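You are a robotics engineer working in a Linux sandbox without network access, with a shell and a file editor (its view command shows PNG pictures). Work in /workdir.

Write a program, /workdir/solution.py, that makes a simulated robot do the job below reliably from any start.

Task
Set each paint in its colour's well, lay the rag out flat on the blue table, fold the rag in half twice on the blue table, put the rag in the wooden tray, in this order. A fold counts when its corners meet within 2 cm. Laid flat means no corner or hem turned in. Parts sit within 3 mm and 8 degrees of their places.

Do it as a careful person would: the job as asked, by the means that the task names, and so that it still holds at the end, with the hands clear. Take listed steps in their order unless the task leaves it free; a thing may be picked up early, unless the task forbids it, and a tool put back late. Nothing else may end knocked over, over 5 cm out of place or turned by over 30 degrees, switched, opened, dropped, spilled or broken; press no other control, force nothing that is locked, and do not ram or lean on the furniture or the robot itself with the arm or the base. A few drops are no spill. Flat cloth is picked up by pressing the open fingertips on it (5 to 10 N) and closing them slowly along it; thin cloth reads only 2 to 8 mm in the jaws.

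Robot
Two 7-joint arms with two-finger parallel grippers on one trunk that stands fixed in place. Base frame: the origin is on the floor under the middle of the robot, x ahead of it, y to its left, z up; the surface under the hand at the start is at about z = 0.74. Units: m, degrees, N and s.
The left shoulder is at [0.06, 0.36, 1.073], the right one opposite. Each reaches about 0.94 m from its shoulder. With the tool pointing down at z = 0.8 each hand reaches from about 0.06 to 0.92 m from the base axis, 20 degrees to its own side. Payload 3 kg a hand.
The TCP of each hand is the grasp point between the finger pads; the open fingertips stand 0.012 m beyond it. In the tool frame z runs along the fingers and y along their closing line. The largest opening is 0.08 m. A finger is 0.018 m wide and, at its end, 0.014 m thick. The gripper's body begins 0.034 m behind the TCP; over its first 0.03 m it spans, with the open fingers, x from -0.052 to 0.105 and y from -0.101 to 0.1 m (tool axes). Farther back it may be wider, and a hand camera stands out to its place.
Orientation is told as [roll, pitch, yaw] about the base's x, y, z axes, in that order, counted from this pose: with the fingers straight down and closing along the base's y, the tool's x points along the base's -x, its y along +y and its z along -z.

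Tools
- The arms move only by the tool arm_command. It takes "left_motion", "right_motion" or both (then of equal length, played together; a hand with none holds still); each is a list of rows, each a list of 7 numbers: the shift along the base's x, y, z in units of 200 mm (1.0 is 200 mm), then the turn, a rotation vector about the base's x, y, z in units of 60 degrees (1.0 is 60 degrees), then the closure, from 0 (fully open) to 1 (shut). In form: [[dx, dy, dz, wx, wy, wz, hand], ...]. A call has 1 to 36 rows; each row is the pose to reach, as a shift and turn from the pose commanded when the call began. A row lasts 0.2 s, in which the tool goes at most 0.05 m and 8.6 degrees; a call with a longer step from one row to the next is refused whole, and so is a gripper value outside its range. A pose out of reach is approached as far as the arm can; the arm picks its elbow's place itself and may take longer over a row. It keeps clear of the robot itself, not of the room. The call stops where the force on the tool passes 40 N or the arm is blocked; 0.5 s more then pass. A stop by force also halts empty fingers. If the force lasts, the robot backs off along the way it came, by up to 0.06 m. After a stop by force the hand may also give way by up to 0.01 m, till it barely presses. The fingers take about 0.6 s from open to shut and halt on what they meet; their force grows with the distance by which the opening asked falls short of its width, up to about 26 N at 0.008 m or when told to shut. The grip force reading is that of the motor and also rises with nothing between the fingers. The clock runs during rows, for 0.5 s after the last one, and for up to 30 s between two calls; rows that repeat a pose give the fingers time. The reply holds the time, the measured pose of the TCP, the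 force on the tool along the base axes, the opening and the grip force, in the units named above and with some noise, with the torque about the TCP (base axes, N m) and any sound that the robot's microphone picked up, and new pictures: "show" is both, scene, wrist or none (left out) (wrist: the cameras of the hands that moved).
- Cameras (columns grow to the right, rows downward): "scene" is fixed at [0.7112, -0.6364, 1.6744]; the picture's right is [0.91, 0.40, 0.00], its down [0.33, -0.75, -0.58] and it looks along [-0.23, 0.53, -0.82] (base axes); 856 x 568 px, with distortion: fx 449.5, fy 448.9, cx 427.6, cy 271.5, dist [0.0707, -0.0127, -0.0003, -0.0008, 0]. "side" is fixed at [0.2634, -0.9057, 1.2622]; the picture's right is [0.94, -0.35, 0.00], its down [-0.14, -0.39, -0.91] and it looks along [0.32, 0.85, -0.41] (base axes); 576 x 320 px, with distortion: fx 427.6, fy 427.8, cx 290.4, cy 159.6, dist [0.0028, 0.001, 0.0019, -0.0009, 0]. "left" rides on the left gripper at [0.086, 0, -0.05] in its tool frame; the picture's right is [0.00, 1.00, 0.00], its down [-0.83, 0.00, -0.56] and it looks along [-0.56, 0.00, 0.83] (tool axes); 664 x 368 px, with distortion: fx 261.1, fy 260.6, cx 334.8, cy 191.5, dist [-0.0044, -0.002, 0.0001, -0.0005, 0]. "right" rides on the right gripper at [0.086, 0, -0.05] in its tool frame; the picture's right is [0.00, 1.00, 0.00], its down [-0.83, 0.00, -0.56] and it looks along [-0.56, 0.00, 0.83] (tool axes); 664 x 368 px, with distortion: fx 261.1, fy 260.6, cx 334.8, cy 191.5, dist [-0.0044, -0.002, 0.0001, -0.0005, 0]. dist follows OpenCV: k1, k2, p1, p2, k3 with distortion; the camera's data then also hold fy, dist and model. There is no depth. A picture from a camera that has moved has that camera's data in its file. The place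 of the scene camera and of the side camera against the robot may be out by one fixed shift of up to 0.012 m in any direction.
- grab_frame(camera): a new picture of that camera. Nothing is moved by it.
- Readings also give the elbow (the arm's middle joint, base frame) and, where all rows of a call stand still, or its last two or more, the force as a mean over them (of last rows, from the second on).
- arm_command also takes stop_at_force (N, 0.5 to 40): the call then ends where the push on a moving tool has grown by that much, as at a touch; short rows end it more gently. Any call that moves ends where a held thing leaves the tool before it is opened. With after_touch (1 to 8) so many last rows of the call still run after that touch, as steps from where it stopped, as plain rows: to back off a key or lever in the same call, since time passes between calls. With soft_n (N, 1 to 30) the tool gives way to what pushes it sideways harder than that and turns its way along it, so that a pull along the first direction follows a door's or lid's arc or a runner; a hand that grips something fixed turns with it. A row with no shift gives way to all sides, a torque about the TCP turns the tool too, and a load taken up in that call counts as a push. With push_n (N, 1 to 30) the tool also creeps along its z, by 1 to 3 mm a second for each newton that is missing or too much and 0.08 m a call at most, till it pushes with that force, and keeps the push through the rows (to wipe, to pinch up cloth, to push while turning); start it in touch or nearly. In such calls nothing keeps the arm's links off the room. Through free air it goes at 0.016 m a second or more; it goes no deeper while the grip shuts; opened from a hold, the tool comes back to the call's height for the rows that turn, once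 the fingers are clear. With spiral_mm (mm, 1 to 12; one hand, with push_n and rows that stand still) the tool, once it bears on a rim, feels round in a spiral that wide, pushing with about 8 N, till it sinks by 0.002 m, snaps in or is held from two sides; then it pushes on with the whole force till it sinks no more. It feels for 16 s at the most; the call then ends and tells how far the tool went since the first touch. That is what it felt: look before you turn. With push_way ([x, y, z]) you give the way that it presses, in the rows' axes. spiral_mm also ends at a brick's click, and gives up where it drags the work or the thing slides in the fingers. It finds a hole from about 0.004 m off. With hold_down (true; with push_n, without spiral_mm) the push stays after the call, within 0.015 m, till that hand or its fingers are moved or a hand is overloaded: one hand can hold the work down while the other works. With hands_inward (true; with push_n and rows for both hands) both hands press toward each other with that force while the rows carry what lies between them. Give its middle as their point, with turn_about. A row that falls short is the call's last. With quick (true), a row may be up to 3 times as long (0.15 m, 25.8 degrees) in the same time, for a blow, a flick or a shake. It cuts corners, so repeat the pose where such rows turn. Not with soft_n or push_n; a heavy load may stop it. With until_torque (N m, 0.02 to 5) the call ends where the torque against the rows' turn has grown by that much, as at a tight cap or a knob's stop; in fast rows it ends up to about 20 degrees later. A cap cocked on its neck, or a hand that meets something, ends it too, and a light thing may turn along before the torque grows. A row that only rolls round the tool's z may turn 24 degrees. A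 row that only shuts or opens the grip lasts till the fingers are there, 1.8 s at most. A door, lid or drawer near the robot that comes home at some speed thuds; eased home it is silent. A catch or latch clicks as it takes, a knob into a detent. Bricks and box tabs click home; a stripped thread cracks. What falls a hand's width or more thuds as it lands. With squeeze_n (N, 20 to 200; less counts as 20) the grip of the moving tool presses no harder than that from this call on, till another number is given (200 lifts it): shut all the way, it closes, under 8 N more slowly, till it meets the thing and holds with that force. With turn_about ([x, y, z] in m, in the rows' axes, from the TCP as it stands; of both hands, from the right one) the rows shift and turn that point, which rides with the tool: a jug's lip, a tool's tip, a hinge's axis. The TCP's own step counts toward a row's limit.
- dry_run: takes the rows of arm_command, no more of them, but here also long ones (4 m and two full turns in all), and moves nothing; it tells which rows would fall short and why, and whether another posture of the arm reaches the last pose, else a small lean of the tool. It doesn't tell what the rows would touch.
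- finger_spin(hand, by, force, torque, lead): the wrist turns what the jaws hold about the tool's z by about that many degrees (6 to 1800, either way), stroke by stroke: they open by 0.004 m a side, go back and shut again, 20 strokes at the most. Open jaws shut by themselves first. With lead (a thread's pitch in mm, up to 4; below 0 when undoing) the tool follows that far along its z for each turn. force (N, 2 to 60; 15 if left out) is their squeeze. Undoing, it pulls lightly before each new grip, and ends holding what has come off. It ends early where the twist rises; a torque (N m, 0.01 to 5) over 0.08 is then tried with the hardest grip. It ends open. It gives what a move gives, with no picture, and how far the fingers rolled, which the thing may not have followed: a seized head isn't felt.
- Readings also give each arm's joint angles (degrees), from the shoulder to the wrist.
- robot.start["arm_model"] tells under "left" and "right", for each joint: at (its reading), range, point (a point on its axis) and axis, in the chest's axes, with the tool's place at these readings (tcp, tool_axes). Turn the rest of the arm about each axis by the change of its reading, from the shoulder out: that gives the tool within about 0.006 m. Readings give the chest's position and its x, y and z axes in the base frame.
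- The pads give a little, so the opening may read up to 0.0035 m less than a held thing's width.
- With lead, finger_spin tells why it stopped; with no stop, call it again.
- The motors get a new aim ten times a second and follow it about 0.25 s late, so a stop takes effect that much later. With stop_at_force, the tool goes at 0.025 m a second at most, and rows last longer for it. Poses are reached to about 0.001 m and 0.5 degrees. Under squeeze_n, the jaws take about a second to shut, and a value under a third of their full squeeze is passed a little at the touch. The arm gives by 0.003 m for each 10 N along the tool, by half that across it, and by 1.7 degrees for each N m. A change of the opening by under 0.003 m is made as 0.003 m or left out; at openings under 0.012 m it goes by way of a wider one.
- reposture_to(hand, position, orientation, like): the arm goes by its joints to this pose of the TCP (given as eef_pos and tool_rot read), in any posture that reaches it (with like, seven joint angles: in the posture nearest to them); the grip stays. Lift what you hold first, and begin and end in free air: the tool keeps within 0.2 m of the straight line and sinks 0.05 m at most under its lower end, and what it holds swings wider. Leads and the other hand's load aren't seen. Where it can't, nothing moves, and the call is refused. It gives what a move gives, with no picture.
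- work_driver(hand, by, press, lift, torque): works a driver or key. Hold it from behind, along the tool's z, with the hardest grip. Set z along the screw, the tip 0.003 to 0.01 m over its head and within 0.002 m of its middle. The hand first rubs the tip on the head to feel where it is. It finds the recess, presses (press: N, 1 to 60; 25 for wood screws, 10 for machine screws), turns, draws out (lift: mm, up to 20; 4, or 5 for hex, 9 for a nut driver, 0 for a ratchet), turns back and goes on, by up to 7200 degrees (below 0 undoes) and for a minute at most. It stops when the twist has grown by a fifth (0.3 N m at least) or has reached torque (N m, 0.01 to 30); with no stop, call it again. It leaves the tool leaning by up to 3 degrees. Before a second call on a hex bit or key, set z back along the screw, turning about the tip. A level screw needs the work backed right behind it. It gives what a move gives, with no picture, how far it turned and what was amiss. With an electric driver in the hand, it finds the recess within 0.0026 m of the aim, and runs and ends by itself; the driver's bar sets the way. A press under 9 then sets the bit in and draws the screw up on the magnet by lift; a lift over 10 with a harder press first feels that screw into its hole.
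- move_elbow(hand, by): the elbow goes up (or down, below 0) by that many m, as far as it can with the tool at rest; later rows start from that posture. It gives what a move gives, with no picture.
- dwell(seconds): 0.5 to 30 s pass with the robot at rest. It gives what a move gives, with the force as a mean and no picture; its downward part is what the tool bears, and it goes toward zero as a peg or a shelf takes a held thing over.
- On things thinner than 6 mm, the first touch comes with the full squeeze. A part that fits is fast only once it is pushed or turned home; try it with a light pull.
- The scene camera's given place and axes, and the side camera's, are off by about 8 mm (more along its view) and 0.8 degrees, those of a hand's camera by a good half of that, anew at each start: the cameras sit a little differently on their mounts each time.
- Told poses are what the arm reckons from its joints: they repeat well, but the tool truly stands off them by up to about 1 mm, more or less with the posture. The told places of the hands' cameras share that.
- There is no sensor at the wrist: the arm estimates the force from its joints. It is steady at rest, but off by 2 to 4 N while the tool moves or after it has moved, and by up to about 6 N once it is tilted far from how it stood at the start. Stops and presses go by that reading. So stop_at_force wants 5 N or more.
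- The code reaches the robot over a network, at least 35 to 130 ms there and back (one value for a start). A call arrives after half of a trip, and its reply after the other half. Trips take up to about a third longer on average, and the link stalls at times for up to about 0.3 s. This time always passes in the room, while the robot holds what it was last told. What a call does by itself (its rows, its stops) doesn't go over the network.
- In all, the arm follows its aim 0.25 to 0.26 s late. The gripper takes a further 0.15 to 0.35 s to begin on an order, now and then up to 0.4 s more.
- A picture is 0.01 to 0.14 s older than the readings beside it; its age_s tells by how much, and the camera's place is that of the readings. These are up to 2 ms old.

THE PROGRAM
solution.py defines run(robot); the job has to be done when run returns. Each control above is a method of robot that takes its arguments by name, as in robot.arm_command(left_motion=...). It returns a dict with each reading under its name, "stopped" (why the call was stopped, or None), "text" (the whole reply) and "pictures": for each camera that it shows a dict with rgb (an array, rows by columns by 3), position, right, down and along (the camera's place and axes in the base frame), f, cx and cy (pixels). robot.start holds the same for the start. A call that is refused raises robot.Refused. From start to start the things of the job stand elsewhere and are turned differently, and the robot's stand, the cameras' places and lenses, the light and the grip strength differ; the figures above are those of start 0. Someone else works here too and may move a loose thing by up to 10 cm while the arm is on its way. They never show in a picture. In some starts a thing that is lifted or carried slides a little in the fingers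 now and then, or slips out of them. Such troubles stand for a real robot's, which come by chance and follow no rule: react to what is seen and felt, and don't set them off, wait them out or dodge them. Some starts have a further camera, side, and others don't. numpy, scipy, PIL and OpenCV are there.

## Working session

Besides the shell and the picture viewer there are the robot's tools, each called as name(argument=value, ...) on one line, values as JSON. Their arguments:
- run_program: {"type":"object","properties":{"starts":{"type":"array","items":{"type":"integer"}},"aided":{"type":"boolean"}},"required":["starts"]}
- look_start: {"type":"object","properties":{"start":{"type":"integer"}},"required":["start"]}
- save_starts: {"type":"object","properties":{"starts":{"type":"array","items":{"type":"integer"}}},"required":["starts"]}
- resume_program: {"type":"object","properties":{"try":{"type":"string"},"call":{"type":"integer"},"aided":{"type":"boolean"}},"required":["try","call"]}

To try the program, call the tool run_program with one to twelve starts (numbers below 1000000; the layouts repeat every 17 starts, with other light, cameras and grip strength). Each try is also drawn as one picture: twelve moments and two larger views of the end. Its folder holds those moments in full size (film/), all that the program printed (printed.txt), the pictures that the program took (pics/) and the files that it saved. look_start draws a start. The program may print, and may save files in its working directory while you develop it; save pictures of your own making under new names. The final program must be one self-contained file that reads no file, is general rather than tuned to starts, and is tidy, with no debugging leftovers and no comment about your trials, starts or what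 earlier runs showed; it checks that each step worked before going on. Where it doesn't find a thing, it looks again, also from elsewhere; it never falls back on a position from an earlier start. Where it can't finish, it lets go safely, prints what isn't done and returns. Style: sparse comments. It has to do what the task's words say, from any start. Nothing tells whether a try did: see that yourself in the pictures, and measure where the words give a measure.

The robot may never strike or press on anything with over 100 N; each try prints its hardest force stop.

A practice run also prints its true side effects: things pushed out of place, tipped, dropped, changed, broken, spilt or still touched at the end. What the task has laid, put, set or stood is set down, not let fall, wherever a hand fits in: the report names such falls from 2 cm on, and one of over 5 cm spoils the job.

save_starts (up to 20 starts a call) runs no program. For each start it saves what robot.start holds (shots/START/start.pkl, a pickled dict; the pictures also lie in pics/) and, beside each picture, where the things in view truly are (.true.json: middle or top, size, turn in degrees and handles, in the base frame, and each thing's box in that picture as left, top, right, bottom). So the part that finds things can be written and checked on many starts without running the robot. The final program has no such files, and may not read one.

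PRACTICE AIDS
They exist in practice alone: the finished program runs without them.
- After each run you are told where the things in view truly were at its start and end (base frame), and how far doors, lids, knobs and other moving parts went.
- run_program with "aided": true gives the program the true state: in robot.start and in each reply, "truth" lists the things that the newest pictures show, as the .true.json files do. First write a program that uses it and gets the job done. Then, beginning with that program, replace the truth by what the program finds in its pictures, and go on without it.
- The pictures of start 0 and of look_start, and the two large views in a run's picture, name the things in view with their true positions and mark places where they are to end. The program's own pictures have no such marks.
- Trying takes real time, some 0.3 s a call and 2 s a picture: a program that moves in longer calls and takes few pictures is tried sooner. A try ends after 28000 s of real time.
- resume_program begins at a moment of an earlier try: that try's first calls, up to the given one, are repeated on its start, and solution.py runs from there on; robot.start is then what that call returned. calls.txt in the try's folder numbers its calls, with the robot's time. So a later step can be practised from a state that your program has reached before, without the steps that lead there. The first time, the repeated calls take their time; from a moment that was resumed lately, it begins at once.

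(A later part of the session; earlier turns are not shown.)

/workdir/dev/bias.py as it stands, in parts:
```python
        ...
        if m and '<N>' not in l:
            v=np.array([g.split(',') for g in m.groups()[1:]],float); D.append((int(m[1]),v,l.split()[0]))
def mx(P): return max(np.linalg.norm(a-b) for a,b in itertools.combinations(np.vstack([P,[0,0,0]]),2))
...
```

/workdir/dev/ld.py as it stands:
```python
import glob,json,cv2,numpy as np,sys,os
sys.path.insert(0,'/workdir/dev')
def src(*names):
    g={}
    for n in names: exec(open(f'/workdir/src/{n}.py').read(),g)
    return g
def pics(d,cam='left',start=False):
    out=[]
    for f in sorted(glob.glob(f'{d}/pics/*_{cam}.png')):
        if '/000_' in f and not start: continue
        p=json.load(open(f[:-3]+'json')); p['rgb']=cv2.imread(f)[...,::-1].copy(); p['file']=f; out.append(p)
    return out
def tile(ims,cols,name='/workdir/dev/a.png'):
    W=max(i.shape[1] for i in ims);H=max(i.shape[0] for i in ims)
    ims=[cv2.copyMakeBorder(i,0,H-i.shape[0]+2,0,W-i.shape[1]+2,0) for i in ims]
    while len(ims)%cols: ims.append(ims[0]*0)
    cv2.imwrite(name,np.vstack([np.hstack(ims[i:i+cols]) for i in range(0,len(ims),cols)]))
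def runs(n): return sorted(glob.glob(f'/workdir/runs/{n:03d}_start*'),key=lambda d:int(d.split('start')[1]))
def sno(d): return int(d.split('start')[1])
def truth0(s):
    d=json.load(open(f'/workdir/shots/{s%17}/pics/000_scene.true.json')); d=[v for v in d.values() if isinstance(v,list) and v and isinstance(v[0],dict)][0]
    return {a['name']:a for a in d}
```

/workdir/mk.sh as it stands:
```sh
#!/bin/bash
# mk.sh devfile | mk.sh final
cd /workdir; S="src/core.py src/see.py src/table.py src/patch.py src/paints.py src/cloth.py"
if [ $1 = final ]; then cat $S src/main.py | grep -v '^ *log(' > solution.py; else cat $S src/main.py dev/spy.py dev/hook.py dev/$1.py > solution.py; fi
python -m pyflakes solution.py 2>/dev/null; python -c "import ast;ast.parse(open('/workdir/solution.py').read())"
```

```bash
cd /workdir/dev; python res.py 83 | cut -c1-250
```

```text
550 e246 s18 F1 -4,0,4 1,1,2 s18 | F2 0,2,1 -4,-3,4 -6,-3,6 =9 s42 | T 1,2,1 -2,-4,4 -4,-7,6 =12 t595/1096
597 e496 s42 F1 2,2,7 6,0,1 s42 | F2 2,-3,5 4,-1,6 -3,3,6 =8 s42 | T 7,0,2 3,0,4 -4,-4,6 =13 t590/1080
598 e445 s42 F1 -1,1,1 0,0,2 s42 | F2 1,1,1 5,0,4 1,0,6 =6 s42 | T 0,1,2 -2,4,4 -4,0,6 =7 t622/1055
601 e245 s19 F1 -6,1,7 -3,3,2 s18 | F2 1,6,1 0,0,5 -1,-3,8 =11 s42 | T 0,7,1 -1,1,4 -1,-1,8 =11 t583/1058
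602 e346 s42 F1 -2,4,0 2,4,1 s42 | F2 5,1,1 7,-1,4 6,1,6 =8 s42 | T 1,2,2 0,2,4 0,0,6 =6 t577/1021
603 e345 s42 F1 0,2,6 1,4,1 s42 | F2 3,0,4 0,2,6 -1,2,8 =8 s42 | T 4,1,4 -2,0,6 -3,-3,7 =9 t589/1037
604 e393 s42 F1 3,3,7 3,2,1 s42 | F2 5,-3,5 4,-1,6 1,0,7 =7 s42 | T 6,0,5 0,-3,10 -2,-7,11 =13 t592/1058
605 e345 s42 F1 2,3,7 4,4,1 s42 | F2 5,-1,5 8,3,5 7,5,7 =11 s42 | T 4,0,2 0,8,5 -4,8,6 =12 t561/1007
607 e445 s42 F1 -7,8,7 0,6,2 s42 | F2 9,6,2 -3,1,4 -2,-1,6 =13 s42 | T 3,10,3 -4,-4,4 -2,-4,6 =16 t559/1002
610 {STOP row 14 (left hand): the held thing left the tool; the commanded pose is now the measu} e395 s42 F1 -1,-1,8 -4,0,2 s42 | F2 1,1,5 1,5,6 -2,0,7 =7 s42 | T 2,1,4 -3,3,5 -2,-4,7 =8 t612/1074
613 e295 s30 F1 -5,3,4 -5,2,2 s30 | F2 3,5,4 -1,10,5 -4,2,7 =11 s30 | T 0,7,5 -7,4,5 -5,-2,7 =11 t581/1046
618 e246 s18 F1 -3,3,4 4,5,1 s18 | F2 5,3,2 7,6,4 5,8,5 =10 s42 | T 2,4,5 -2,14,4 -5,12,6 =15 t601/1119
```

```bash
cd /workdir/dev; python - <<'E'
s=open('bias.py').read()
s=s.replace("D.append((int(m[1]),v,l.split()[0]))","D.append((int(m[1]),norm(v,r,int(m[1])<280),l.split()[0]))")
s=s.replace("D=[]","""D=[]
AL={'old':([1,.5,0,-5],[1,.5,0,-5]),'82':([-2,2.5,-2.5,-6],[4.5,2,0,-7.5]),'83':([-2,2.2,-1.8,-5.8],[3,1.5,0,-6.8])}
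def norm(v,r,c):
    d=np.array(AL['83'][c])-AL.get(r,AL['old'] if int(r)<82 else AL['83'])[c]; v=v.copy()
    s=np.array([[d[1],-d[0]],[-d[1]+d[2],-d[0]+d[3]],[d[2],d[3]]]); v[2:5,:2]+=s; v[5:8,:2]+=np.c_[-s[:,1],s[:,0]]; v[:2,:2]+=d[:2]
    return v
""")
open('bias.py','w').write(s)
import cv2,numpy as np,glob
ims=[cv2.imread(f'/workdir/runs/083_start{n}/t_tray1.png') for n in (604,607,618,605)]
cv2.imwrite('a.png',np.hstack(ims))
E
python bias.py 72 73 78 81 82 83; grep -h "UV tray\|UV take_square1\|UV second_fold3" ../runs/083_start60[47]/log.txt
```

```text
cramped 9
[-3.8  0.9 -0.4  2.9  2.   3.1  2.4  1.9 -1.   0.   1.3  4.6 -0.6  3.8 -2.9 -0.6]
[2.5 1.4 2.9 1.5 2.6 2.7 4.  3.5 2.9 4.1 2.3 2.2 3.7 5.2 2.1 5.5]
  d [0. 0. 0. 0.] mean [ 9.2 10.7] top F [ 9.8 10.3 10.7 11.6] top T [11.4 12.  12.  14.7]
  d [ 0.6 -0.  -0.  -0.4] mean [ 9.  10.8] top F [ 9.6 10.4 10.6 11.4] top T [11.5 11.6 12.1 14.6]
near 8
[-0.5  2.1 -0.8  2.6  3.1  0.4  3.8  3.4  0.7  1.   5.1  2.5  2.   1.2  0.7 -2.1]
[3.2 1.4 2.2 2.1 1.3 3.4 6.3 3.1 5.1 2.  3.3 2.5 7.3 4.2 4.5 4. ]
  d [0. 0. 0. 0.] mean [10.1 11.2] top F [ 9.3  9.6 11.2 16.8] top T [11.1 11.3 15.5 15.7]
  d [-2.7  0.4 -0.8 -0.9] mean [10.7 10.4] top F [ 9.9 10.  13.  15.9] top T [11.  11.1 13.5 13.9]
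rest 46
[ 0.4  2.9  0.1  2.9  3.8 -0.7  4.2  1.7  1.8  0.1  2.7  1.3  0.4  0.8 -0.8 -1.9]
[3.  1.6 3.  1.5 1.5 2.9 3.9 3.6 3.6 3.4 2.7 2.4 4.2 4.5 2.7 4.9]
  d [0. 0. 0. 0.] mean [9.4 9.5] top F [12.6 13.6 13.9 17.7] top T [14.5 15.2 15.2 15.7]
  d [ 0.2  0.3 -0.  -0.5] mean [9.2 9.6] top F [12.3 13.2 14.  17.5] top T [14.5 14.7 15.8 16. ]
near+rest 54
[ 0.3  2.8 -0.1  2.8  3.7 -0.6  4.1  1.9  1.7  0.2  3.1  1.5  0.6  0.9 -0.5 -1.9]
[3.  1.6 2.9 1.6 1.5 3.  4.4 3.6 3.9 3.2 2.9 2.4 4.8 4.5 3.1 4.8]
  d [0. 0. 0. 0.] mean [9.5 9.8] top F [13.6 13.9 16.8 17.7] top T [15.2 15.5 15.7 15.7]
  d [-0.4  0.4 -0.1 -0.5] mean [9.4 9.8] top F [13.6 14.5 16.3 17.2] top T [15.1 15.5 15.5 16.3]
UV second_fold3 u [300 299 296 295] v [-80 -78 -77 -77] z [6 7 8 1] max 7 top 37 open 0.27
UV take_square1 u [42 44 46 47] v [-59 -59 -58 -58] z [6 7 8 1] max 7 top 36 open 0.27
UV tray1 u [-73 -70 -71 -68] v [-88 -81 -77 -84] z [11 16 17  6] max 13 top 44 open 0.25
UV second_fold3 u [250 238 239 241] v [-63 -68 -70 -69] z [3 5 7 1] max 13 top 32 open 0.28
UV take_square1 u [42 46 44 43] v [-47 -34 -33 -36] z [2 5 7 1] max 15 top 32 open 0.27
UV tray1 u [-72 -77 -79 -77] v [-96 -80 -81 -86] z [ 9 10 12  6] max 16 top 39 open 0.26
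```

View /workdir/dev/a.png

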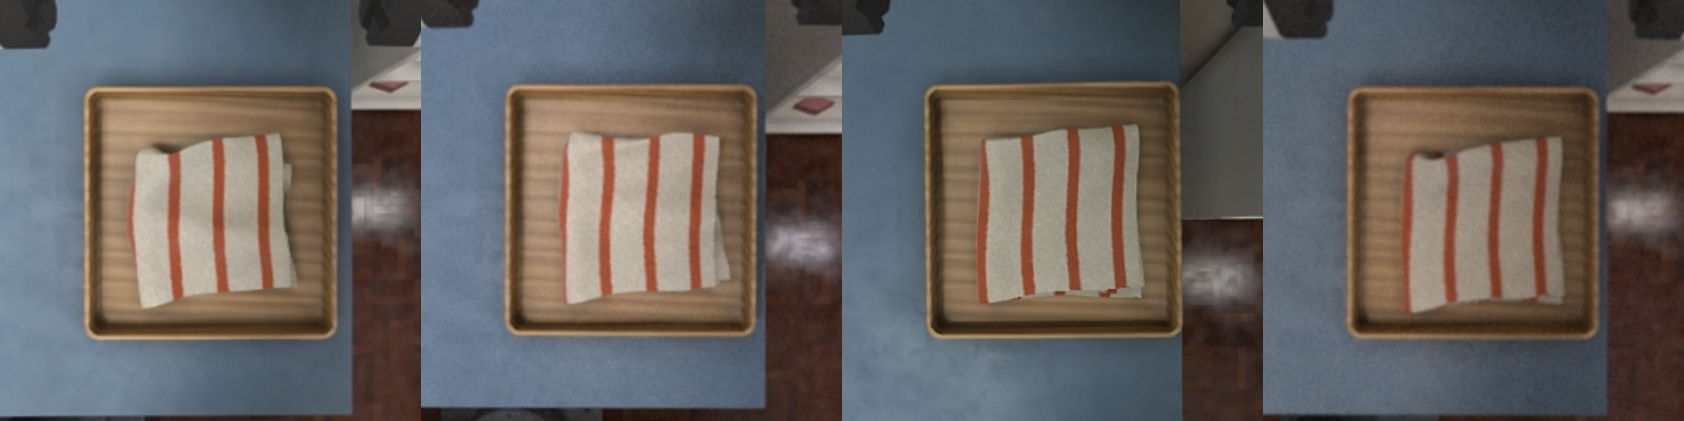

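```bash
cd /workdir && cp -r src src_083 2>/dev/null; ./mk.sh final && grep -n "log(\|I(\|open(" solution.py; wc solution.py; python dev/fake.py 2>&1 | tail -20
```

```text
 1485  8451 72117 solution.py
Done
297 calls
```

```bash
cd /workdir && cat mk.sh
```

```text
#!/bin/bash
# mk.sh devfile | mk.sh final
cd /workdir; S="src/core.py src/see.py src/table.py src/patch.py src/paints.py src/cloth.py"
if [ $1 = final ]; then cat $S src/main.py | grep -v '^ *log(' > solution.py; else cat $S src/main.py dev/spy.py dev/hook.py dev/$1.py > solution.py; fi
python -m pyflakes solution.py 2>/dev/null; python -c "import ast;ast.parse(open('/workdir/solution.py').read())"
```

```bash
cd /workdir && sed -n 1,500p solution.py
```

```text
"""Sets the paints in their wells, lays the rag flat, folds it twice and puts it in the wooden tray."""
import itertools

import cv2
import numpy as np
from scipy.optimize import least_squares
from scipy.spatial.transform import Rotation

cv2.setNumThreads(1)

HANDS = ('left', 'right')
SIDE = {'left': 1, 'right': -1}
OTHER = {'left': 'right', 'right': 'left'}
SHOULDER = {'left': np.array([0.06, 0.36, 1.073]), 'right': np.array([0.06, -0.36, 1.073])}
CAMERA_MOUNT = np.array([0.086, 0.0, -0.05])
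CAMERA_PITCH = 34.0
SIGHT = np.array([-0.47, 0.0, 0.88])
TABLE_Z = 0.74
DOWN = [0, 0, -1]
OPEN = 0.08
FINGERTIP = 0.012
FINGER_HULL = [(x, y, z) for x in (-0.012, 0.012) for y, z in ((-0.002, 0.014), (0.018, 0.014), (0.034, -0.05), (-0.002, -0.05))]
FULL_STRETCH = 0.703
ASIDE = np.array([0.45, 0.42])
ORDINARY_POSTURE = [-5, -15, 0, 145, 0, 50, -60]


class Trouble(Exception):
    """A step can't be done."""


def way(angle):
    return np.array([np.cos(np.radians(angle)), np.sin(np.radians(angle))])


def frame(angle):
    return np.array([way(angle), way(angle + 90)])


def bearing(v):
    return float(np.degrees(np.arctan2(v[1], v[0])))


def unit(v):
    return v / max(np.linalg.norm(v), 1e-9)


def wrap(angle, period=360.0):
    return (angle + period / 2) % period - period / 2


def at(xy, z):
    return np.array([xy[0], xy[1], z])


def facing(yaw, pitch=0.0, roll=0.0):
    """Tool axes. The fingers close across the yaw; the camera is on the side opposite to it."""
    return Rotation.from_euler('xyz', [roll, pitch, yaw], degrees=True).as_matrix() @ np.diag([-1.0, 1.0, -1.0])


def tipped(axes, toward, angle):
    """The axes with the fingers swung toward a bearing."""
    return Rotation.from_rotvec(at(way(toward - 90), 0) * angle, degrees=True).as_matrix() @ axes


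def stretch(hand, point, axes):
    """Distance from the shoulder to the wrist."""
    z = axes[:, 2]
    d = point - 0.207 * z - SHOULDER[hand]
    return np.linalg.norm(d - 0.088 * unit(d - (d @ z) * z))


def within_reach(hand, point, axes):
    """The axes, swung outward no more than the reach demands."""
    out = bearing(point - SHOULDER[hand])
    leaning = axes
    for angle in np.arange(0.5, 45, 0.5):
        if stretch(hand, point, leaning) < FULL_STRETCH:
            break
        leaning = tipped(axes, out, angle)
    return leaning


def free_yaw(hand, point):
    """The yaw at the middle of the wrist's range."""
    return bearing(point[:2] - SHOULDER[hand][:2]) + (45 if hand == 'right' else -45)


def yaw_margin(hand, point, yaw):
    """Degrees left to the wrist's stop."""
    return 164 - abs(wrap(yaw - free_yaw(hand, point)))


def angle_between(a, b):
    return np.degrees(np.arccos(np.clip((np.trace(a @ b.T) - 1) / 2, -1, 1)))


def between(hand, start, goal, count):
    """Poses on the way to a goal, turning the way round that the wrist can go."""
    def numbers(point, axes, opening):
        roll, pitch, yaw = Rotation.from_matrix(axes @ facing(0)).as_euler('xyz', degrees=True)
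        middle = free_yaw(hand, point)
        return np.r_[point, middle + wrap(yaw - middle), pitch, roll, opening]
    a, b = numbers(*start), numbers(*goal)
    steps = [a + (b - a) * (i + 1) / count for i in range(count)]
    return [(s[:3], within_reach(hand, s[:3], facing(*s[3:6])), s[6]) for s in steps]


class Rig:
    """The two arms, moved through way points (position, axes, opening); None keeps a value."""

    def __init__(self, robot):
        self.robot = robot
        self.reply = robot.start
        self.opening = {h: OPEN for h in HANDS}
        self.camera_error = {h: np.zeros(6) for h in HANDS}
        self.brightness = {h: np.median(robot.start['pictures'][h]['rgb']) for h in HANDS}

    def place(self, hand):
        return np.array(self.reply[hand + '_eef_pos'], float)

    def axes(self, hand):
        roll, pitch, yaw = self.reply[hand + '_tool_rot']
        return facing(yaw, pitch, roll)

    def gap(self, hand):
        return self.reply[hand + '_finger_gap']

    def rows(self, paths, step, count):
        now = {h: (self.place(h), self.axes(h), self.opening[h]) for h in paths}
        rows = {h: [] for h in paths}
        for points in zip(*paths.values()):
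            goal = {h: [old if new is None else new for new, old in zip(point, now[h])] for h, point in zip(paths, points)}
            n = max([count] + [int(np.ceil(np.linalg.norm(goal[h][0] - now[h][0]) / step)) for h in paths])
            for _ in range(8):
                part = {h: between(h, now[h], goal[h], n) for h in paths}
                turn = max(angle_between(a[1], b[1]) for h in paths for a, b in zip([now[h]] + part[h], part[h]))
                if turn < 8.3:
                    break
                n = max(n + 1, int(n * min(turn / 8.3, 2)))
            for h in paths:
                rows[h] += part[h]
                now[h] = part[h][-1]
        return rows

    def motion(self, hand, poses):
        here, axes = self.place(hand), self.axes(hand)
        return [np.r_[(p - here) / 0.2, Rotation.from_matrix(a @ axes.T).as_rotvec(degrees=True) / 60,
                      np.clip(1 - opening / OPEN, 0, 1)].tolist() for p, a, opening in poses]

    def move(self, step=0.045, count=1, rest=0, **options):
        """Returns whether all rows ran."""
        paths = {h: options.pop(h) for h in HANDS if h in options}
        rows = self.rows({h: p if isinstance(p, list) else [p] for h, p in paths.items()}, step, count)
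        rows = {h: r + r[-1:] * rest for h, r in rows.items()}
        total = len(next(iter(rows.values())))
        size = int(np.ceil(total / np.ceil(total / 36)))
        for first in range(0, total, size):
            motion = {h + '_motion': self.motion(h, r[first:first + size]) for h, r in rows.items()}
            self.opening.update({h: r[first:first + size][-1][2] for h, r in rows.items()})
            self.reply = self.robot.arm_command(**motion, **options)
            if self.reply['stopped'] or 'out of reach' in self.reply['text']:
                return False
        return True

    def shift(self, hands, by, opening=None, **options):
        return self.move(**{h: (self.place(h) + by, None, opening) for h in hands}, **options)

    def grip(self, hands, opening, **options):
        return self.move(**{h: (None, None, opening) for h in hands}, **options)

    def raise_elbow(self, hand):
        try:
            self.reply = self.robot.move_elbow(hand=hand, by=0.2)
        except self.robot.Refused:
            pass

    def reposture(self, hand, point, axes, like):
        turn = Rotation.from_matrix(axes @ facing(0)).as_euler('xyz', degrees=True)
        try:
            self.reply = self.robot.reposture_to(hand=hand, position=point.tolist(), orientation=turn.tolist(), like=like)
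        except self.robot.Refused:
            return False
        return not self.reply['stopped']

    def view(self, hand):
        picture = self.robot.grab_frame(camera=hand)['pictures'][hand]
        view = View(dict(picture, rgb=brightened(picture['rgb'], self.brightness[hand])), self.camera_error[hand])
        for side in (1, -1):
            finger = [(x, side * (self.gap(hand) / 2 + y), z) for x, y, z in FINGER_HULL]
            view.hide(self.place(hand) + finger @ self.axes(hand).T)
        return view

    def look(self, hand, spot, height, yaw, forward=0.0, opening=OPEN):
        """A picture of a spot on the table; the camera looks down and some degrees forward."""
        spot = np.asarray(spot)
        for lean in range(45):
            axes = tipped(facing(yaw, CAMERA_PITCH - forward), bearing(spot - SHOULDER[hand][:2]), lean)
            sight = axes @ SIGHT
            point = at(spot, TABLE_Z) + sight * height / sight[2] - axes @ CAMERA_MOUNT
            if stretch(hand, point, axes) < FULL_STRETCH:
                break
        self.travel(hand, point, axes, opening)
        return self.view(hand)

    def travel(self, hand, point, axes, opening=None, over=0.84):
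        """To a pose, keeping above a height on the way; an arm that runs into a joint's end is unwound."""
        here = self.place(hand)
        path = [(point, axes, opening)]
        if here[2] < over - 0.005:
            path.insert(0, (at(here, over), None, None))
        if point[2] < over - 0.005:
            path.insert(-1, (at(point, over), axes, opening))
        if not self.move(**{hand: path}, rest=1) and not self.reply['stopped']:
            self.reposture(hand, at(point, max(point[2], 0.9)), axes, ORDINARY_POSTURE)
            self.move(**{hand: (point, axes, opening)}, rest=1)

    def stand_aside(self, hand):
        """Parks a hand above its own side of the table, in the ordinary posture."""
        point, axes = at(ASIDE * [1, SIDE[hand]], 1.0), facing(-60 * SIDE[hand])
        if np.linalg.norm(self.place(hand) - point) > 0.02:
            self.travel(hand, point, axes)
        if np.abs(np.subtract(self.reply[hand + '_joint angles'], ORDINARY_POSTURE)).max() > 40:
            self.reposture(hand, point, axes, ORDINARY_POSTURE)

    def holds(self, hands):
        return all(self.gap(hand) > self.opening[hand] + 0.001 for hand in hands)

    def clear_away(self):
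        """Sets down what the hands hold, opens them and takes them up in the ordinary posture."""
        for hand in HANDS:
            if self.holds([hand]) and self.place(hand)[2] > 0.79:
                self.move(**{hand: (at(self.place(hand), 0.76), None, None)}, stop_at_force=6)
        for hand in HANDS:
            self.grip([hand], min(max(self.gap(hand) + 0.014, 0.04), OPEN), rest=2)
        # One arm may bar the other's way up until it has gone aside.
        for hand in 2 * HANDS:
            if self.place(hand)[2] > 0.89 or self.move(**{hand: (at(self.place(hand), 0.9), None, None)}, step=0.025):
                self.reposture(hand, at(ASIDE * [1, SIDE[hand]], 1.0), facing(-60 * SIDE[hand]), ORDINARY_POSTURE)


USUAL_BRIGHTNESS = 85
SRGB_OFFSET = 14


class View:
    """A picture with its camera's geometry; error is the camera's shift and turn on its mount."""

    def __init__(self, picture, error=np.zeros(6)):
        self.picture = picture
        self.rgb = np.asarray(picture['rgb'])
        told = np.array([picture['right'], picture['down'], picture['along']], float).T
        told = Rotation.from_matrix(told).as_matrix()
        self.origin = np.array(picture['position'], float) + told @ error[:3]
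        self.axes = told @ Rotation.from_rotvec(error[3:]).as_matrix()
        self.focal = np.array([picture['f'], picture.get('fy', picture['f'])])
        self.centre = np.array([picture['cx'], picture['cy']])
        self.dist = np.array(picture.get('dist', np.zeros(5)), float)
        self.clear = np.ones(self.rgb.shape[:2], np.uint8)

    def distort(self, q):
        k1, k2, p1, p2, k3 = self.dist[:5]
        x, y = q[..., 0], q[..., 1]
        r = np.minimum(x * x + y * y, 4.0)
        return np.stack([x * k + 2 * p1 * x * y + p2 * (r + 2 * x * x),
                         y * k + p1 * (r + 2 * y * y) + 2 * p2 * x * y], -1)

    def pixel(self, points):
        c = (points - self.origin) @ self.axes
        return self.distort(c[..., :2] / np.maximum(c[..., 2:], 1e-4)) * self.focal + self.centre

    def hide(self, points):
        cv2.fillConvexPoly(self.clear, cv2.convexHull(np.round(self.pixel(points)).astype(np.int32)), 0)

    def ray(self, pixels):
        seen = (np.asarray(pixels, float) - self.centre) / self.focal
        q = seen
        for _ in range(6):
            q = q + seen - self.distort(q)
        return np.concatenate([q, np.ones_like(q[..., :1])], -1) @ self.axes.T

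    def ground(self, pixels, z):
        ray = self.ray(pixels)
        return (self.origin + ray * (z - self.origin[2]) / np.minimum(ray[..., 2:], -1e-3))[..., :2]

    def plan(self, grid, z, image=None):
        """The picture as seen from above on a level grid, and where the grid is in view."""
        pixels = self.pixel(np.concatenate([grid, np.full_like(grid[..., :1], z)], -1))
        inside = np.all((pixels >= 0) & (pixels <= np.array(self.rgb.shape[1::-1]) - 1), -1)
        pixels = np.clip(pixels, -10, 5000).astype(np.float32)
        return cv2.remap(self.rgb if image is None else image, pixels, None, cv2.INTER_LINEAR), inside


def make_grid(centre, half, cell, angle=0.0):
    """Points of a square grid; rows run along the angle and columns to its left."""
    a, b = (np.arange(-h, h + cell / 2, cell) for h in np.broadcast_to(half, 2))
    return centre + a[:, None, None] * way(angle) + b[None, :, None] * way(angle + 90)


def brightened(rgb, brightness):
    """Makes up for an underexposed camera; sRGB values grow in proportion once their offset is added."""
    gain = max((USUAL_BRIGHTNESS + SRGB_OFFSET) / (brightness + SRGB_OFFSET), 1)
    return np.clip(np.round((np.asarray(rgb, np.float32) + SRGB_OFFSET) * gain - SRGB_OFFSET), 0, 255).astype(np.uint8)


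def hue_saturation(rgb):
    hsv = cv2.cvtColor(np.asarray(rgb, np.float32) / 255, cv2.COLOR_RGB2HSV)
    return hsv[..., 0], hsv[..., 1], hsv[..., 2]


RAG_SIZE = 0.32
RAG_Z = 0.742
TRAY_SIZE = 0.24
RIM_Z = 0.77
CELL = 0.001


def disc(size):
    return cv2.getStructuringElement(cv2.MORPH_ELLIPSE, (size, size))


def opened(mask, size):
    return cv2.morphologyEx(mask.astype(np.uint8), cv2.MORPH_OPEN, disc(size)) > 0


def grown(mask, size):
    return cv2.dilate(mask.astype(np.uint8), disc(size)) > 0


def main_part(mask, marks=None):
    """The connected part of a mask that holds the most marks."""
    labels = cv2.connectedComponents(mask.astype(np.uint8), connectivity=4)[1]
    votes = np.bincount(labels[mask if marks is None else mask & marks], minlength=1)
    return mask & (labels == votes.argmax()) & (votes.max() > 150)


def large_parts(mask, area):
    _, labels, stats, _ = cv2.connectedComponentsWithStats(mask.astype(np.uint8))
    return mask & (stats[:, cv2.CC_STAT_AREA] * CELL ** 2 > area)[labels]


def extreme(points, toward):
    """The tip of a corner; blur has taken a little off it."""
    reach = points @ way(toward)
    return points[reach > reach.max() - 0.0007].mean(0) + 0.001 * way(toward)


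class Outline:
    """The border of a region on the table."""

    def __init__(self, points):
        self.points = points
        moments = cv2.moments(points.astype(np.float32) * 1000)
        self.area = moments['m00'] * 1e-6
        self.middle = np.array([moments['m10'], moments['m01']]) / moments['m00'] / 1000

    def corner(self, toward):
        return extreme(self.points, toward)

    def corners(self, angle=0.0):
        """Near left, near right, far right and far left, looking along a bearing."""
        return np.array([self.corner(angle + turn) for turn in (135, -135, -45, 45)])

    def heading(self, near):
        """The bearing of the sides, the one nearest to a given one."""
        return near + wrap(cv2.minAreaRect(self.points.astype(np.float32))[2] - near, 90)

    def size(self, angle):
        return np.ptp(self.points @ frame(angle).T, axis=0)

    def tip(self, toward):
        """The width and place of the last millimetres of a corner."""
        reach = self.points @ way(toward)
        last, more = (self.points[reach > reach.max() - depth] @ way(toward + 90) for depth in (0.004, 0.01))
        return np.ptp(last), np.array([reach.max() - 0.002, (more.min() + more.max()) / 2]) @ frame(toward)

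    def dent(self, span=12):
        """The depth and place of the border's sharpest dent, and the border's bearing there."""
        before, after = np.roll(self.points, span, 0), np.roll(self.points, -span, 0)
        normals = (after - before) @ frame(90) / np.linalg.norm(after - before, axis=1, keepdims=True).clip(CELL)
        depths = ((self.points - before) * normals).sum(1) * np.sign(((self.middle - before) * normals).sum(1))
        i = depths.argmax()
        return depths[i], self.points[i], bearing(after[i] - before[i])


class Plan:
    """A picture as seen from above, with its colours taken against the blue of the table."""

    def __init__(self, view, z):
        hue, saturation, _ = hue_saturation(view.rgb)
        bluish = view.rgb[(np.abs(hue - 212) < 22) & (saturation > 0.08) & (view.clear > 0)]
        self.grid = make_grid(view.ground(view.centre, z), (0.4, 0.55), CELL)
        rgb, inside = view.plan(self.grid, z, view.rgb.astype(np.float32))
        self.seen = inside & (view.plan(self.grid, z, view.clear * 255)[0] > 250)
        red, green, self.blue = np.moveaxis(rgb / (np.median(bluish, 0) if len(bluish) else 255), -1, 0)
        coolness, greenness = self.blue / (red + 1e-3), green / (red + 1e-3)
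        warm = (coolness < 0.8) | (rgb[..., 0] > 248)
        self.table = large_parts(opened(self.seen & ~warm & (coolness > 0.88) & (self.blue > 0.3), 5), 0.008)
        top = np.zeros(self.seen.shape, np.uint8)
        if self.table.any():
            cv2.fillConvexPoly(top, cv2.convexHull(cv2.findNonZero(self.table.astype(np.uint8))), 1)
        things = self.seen & warm & (top > 0) & (red > 0.5)
        brown = opened(things & (coolness < 0.52) & (greenness > 0.56), 9)
        self.wood = brown & large_parts(grown(brown, 15), 0.01)
        self.stripes = things & (greenness > 1.45 * coolness) & (greenness < 0.5) & (red > 0.8)
        self.pale = things & (red > 0.75)
        self.coolness = coolness

    def outline(self, mask):
        """None unless the region is wholly in view."""
        if not mask.any() or (grown(mask, 7) & ~self.seen).any():
            return None
        border = max(cv2.findContours(mask.astype(np.uint8), cv2.RETR_EXTERNAL, cv2.CHAIN_APPROX_NONE)[0], key=len)
        return Outline(self.grid[border[:, 0, 1], border[:, 0, 0]])

    def rag(self, others=()):
        """Where the striped cloth lies, apart from wood and from the outlines of other things."""
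        cloth = (self.pale & ~grown(self.wood, 3)).astype(np.uint8)
        for points in others:
            cv2.fillConvexPoly(cloth, np.round((points - self.grid[0, 0]) / CELL).astype(np.int32)[:, ::-1].copy(), 0)
        return (cloth > 0) & grown(main_part(large_parts(opened(cloth, 9), 0.004), self.stripes), 7)

    def rag_on_wood(self):
        """Where the wood glares, only the cloth's own white tells them apart."""
        mask = self.rag()
        if not mask.any():
            return mask
        white = self.coolness > 0.91 * np.percentile(self.coolness[mask], 70)
        return main_part(opened(mask & ~opened(~white & ~self.stripes, 7), 9))

    def tray(self):
        """The tray's middle and the bearing of a side."""
        points = self.grid[main_part(grown(self.wood, 15)) & self.wood]
        if len(points) < 4000:
            return None
        middle, size, angle = cv2.minAreaRect(points.astype(np.float32))
        # Dim walls may be missing from the mask.
        return (np.array(middle), angle) if TRAY_SIZE - 0.028 < min(size) and max(size) < TRAY_SIZE + 0.018 else None

    def table_limit(self, axis):
        """The least x or y of the table top, if that edge is in view."""
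        table, seen, blue = (np.moveaxis(a, axis, 0) for a in (self.table, self.seen, self.blue))
        lines = np.flatnonzero(table.any(0))
        first = table[:, lines].argmax(0)
        good = (first > 12) & (first < len(table) - 12) & seen[first - 12, lines]
        if good.sum() < 100:
            return None
        row = int(np.percentile(first[good], 30))
        lines = lines[good & (np.abs(first - row) < 6)]
        rise = np.maximum(np.diff(np.median(blue[row - 8:row + 9, lines], 1)), 0) ** 2
        return self.grid[0, 0, axis] + CELL * (row - 7.5 + (rise @ np.arange(16) / rise.sum() if rise.any() else 7.5))


COLOURS = {'red': (357, 11, 0.46), 'yellow': (53, 16, 0.52), 'green': (130, 38, 0.25),
           'blue': (231, 14, 0.45), 'purple': (274, 25, 0.33)}
PAN_TOP = 0.7585
PATCH = {'pan': (PAN_TOP, 0.0405, 0.0245), 'swatch': (0.7445, 0.0275, 0.0145)}


def rectangle(points):
    """Middle, bearing, length and width of a region given by evenly spread points."""
    spread, axes = np.linalg.eigh(np.cov(points.T))
    width, length = np.sqrt(12 * np.maximum(spread, 1e-12))
    return points.mean(0), bearing(axes[:, 1]), length, width


class Patch:
    """A coloured region as one view shows it on a level plane."""

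    def __init__(self, view, share, pixel, z, cell=0.0003):
        grid = make_grid(view.ground(pixel, z), 0.036, cell)
        plan, inside = view.plan(grid, z, share)
        # A paint's thin white border parts it from a swatch behind it only at a high threshold.
        core = main_part(opened((plan > 0.75) & inside, 7))
        region = (plan > 0.5) & inside & (cv2.dilate(core.astype(np.uint8), np.ones((11, 11), np.uint8)) > 0)
        self.fullness = 0
        if region.sum() > 200:
            self.middle, self.angle, self.length, self.width = rectangle(grid[region])
            self.fullness = region.sum() * cell ** 2 / (self.length * self.width)
            border = grid[region & grown(~region, 3)][::4]
            self.eye, self.rays = view.origin, np.c_[border, np.full(len(border), z)] - view.origin


def find_patches(view, slack=0.0):
    """The paints and the palette's swatches that are wholly in view: {(kind, colour): patch}."""
    rgb = view.rgb.astype(np.float32)
    chroma = rgb - rgb.mean(-1, keepdims=True)
    hue, saturation, value = hue_saturation(cv2.GaussianBlur(rgb, (0, 0), 0.8))
    found, misfit = {}, {}
    for colour, (middle, reach, least) in COLOURS.items():
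        mask = (np.abs(wrap(hue - middle)) < reach) & (saturation > least) & (value > 0.12)
        count, labels, stats, centres = cv2.connectedComponentsWithStats(mask.astype(np.uint8))
        for i in range(1, count):
            x, y, w, h, area = stats[i]
            if (area < 25 or min(x, y, rgb.shape[1] - x - w, rgb.shape[0] - y - h) < 2 or area < 0.35 * w * h
                    or not view.clear[labels == i].all()):
                continue
            tint = np.median(chroma[labels == i], 0)
            share = chroma @ (tint / (tint @ tint))
```

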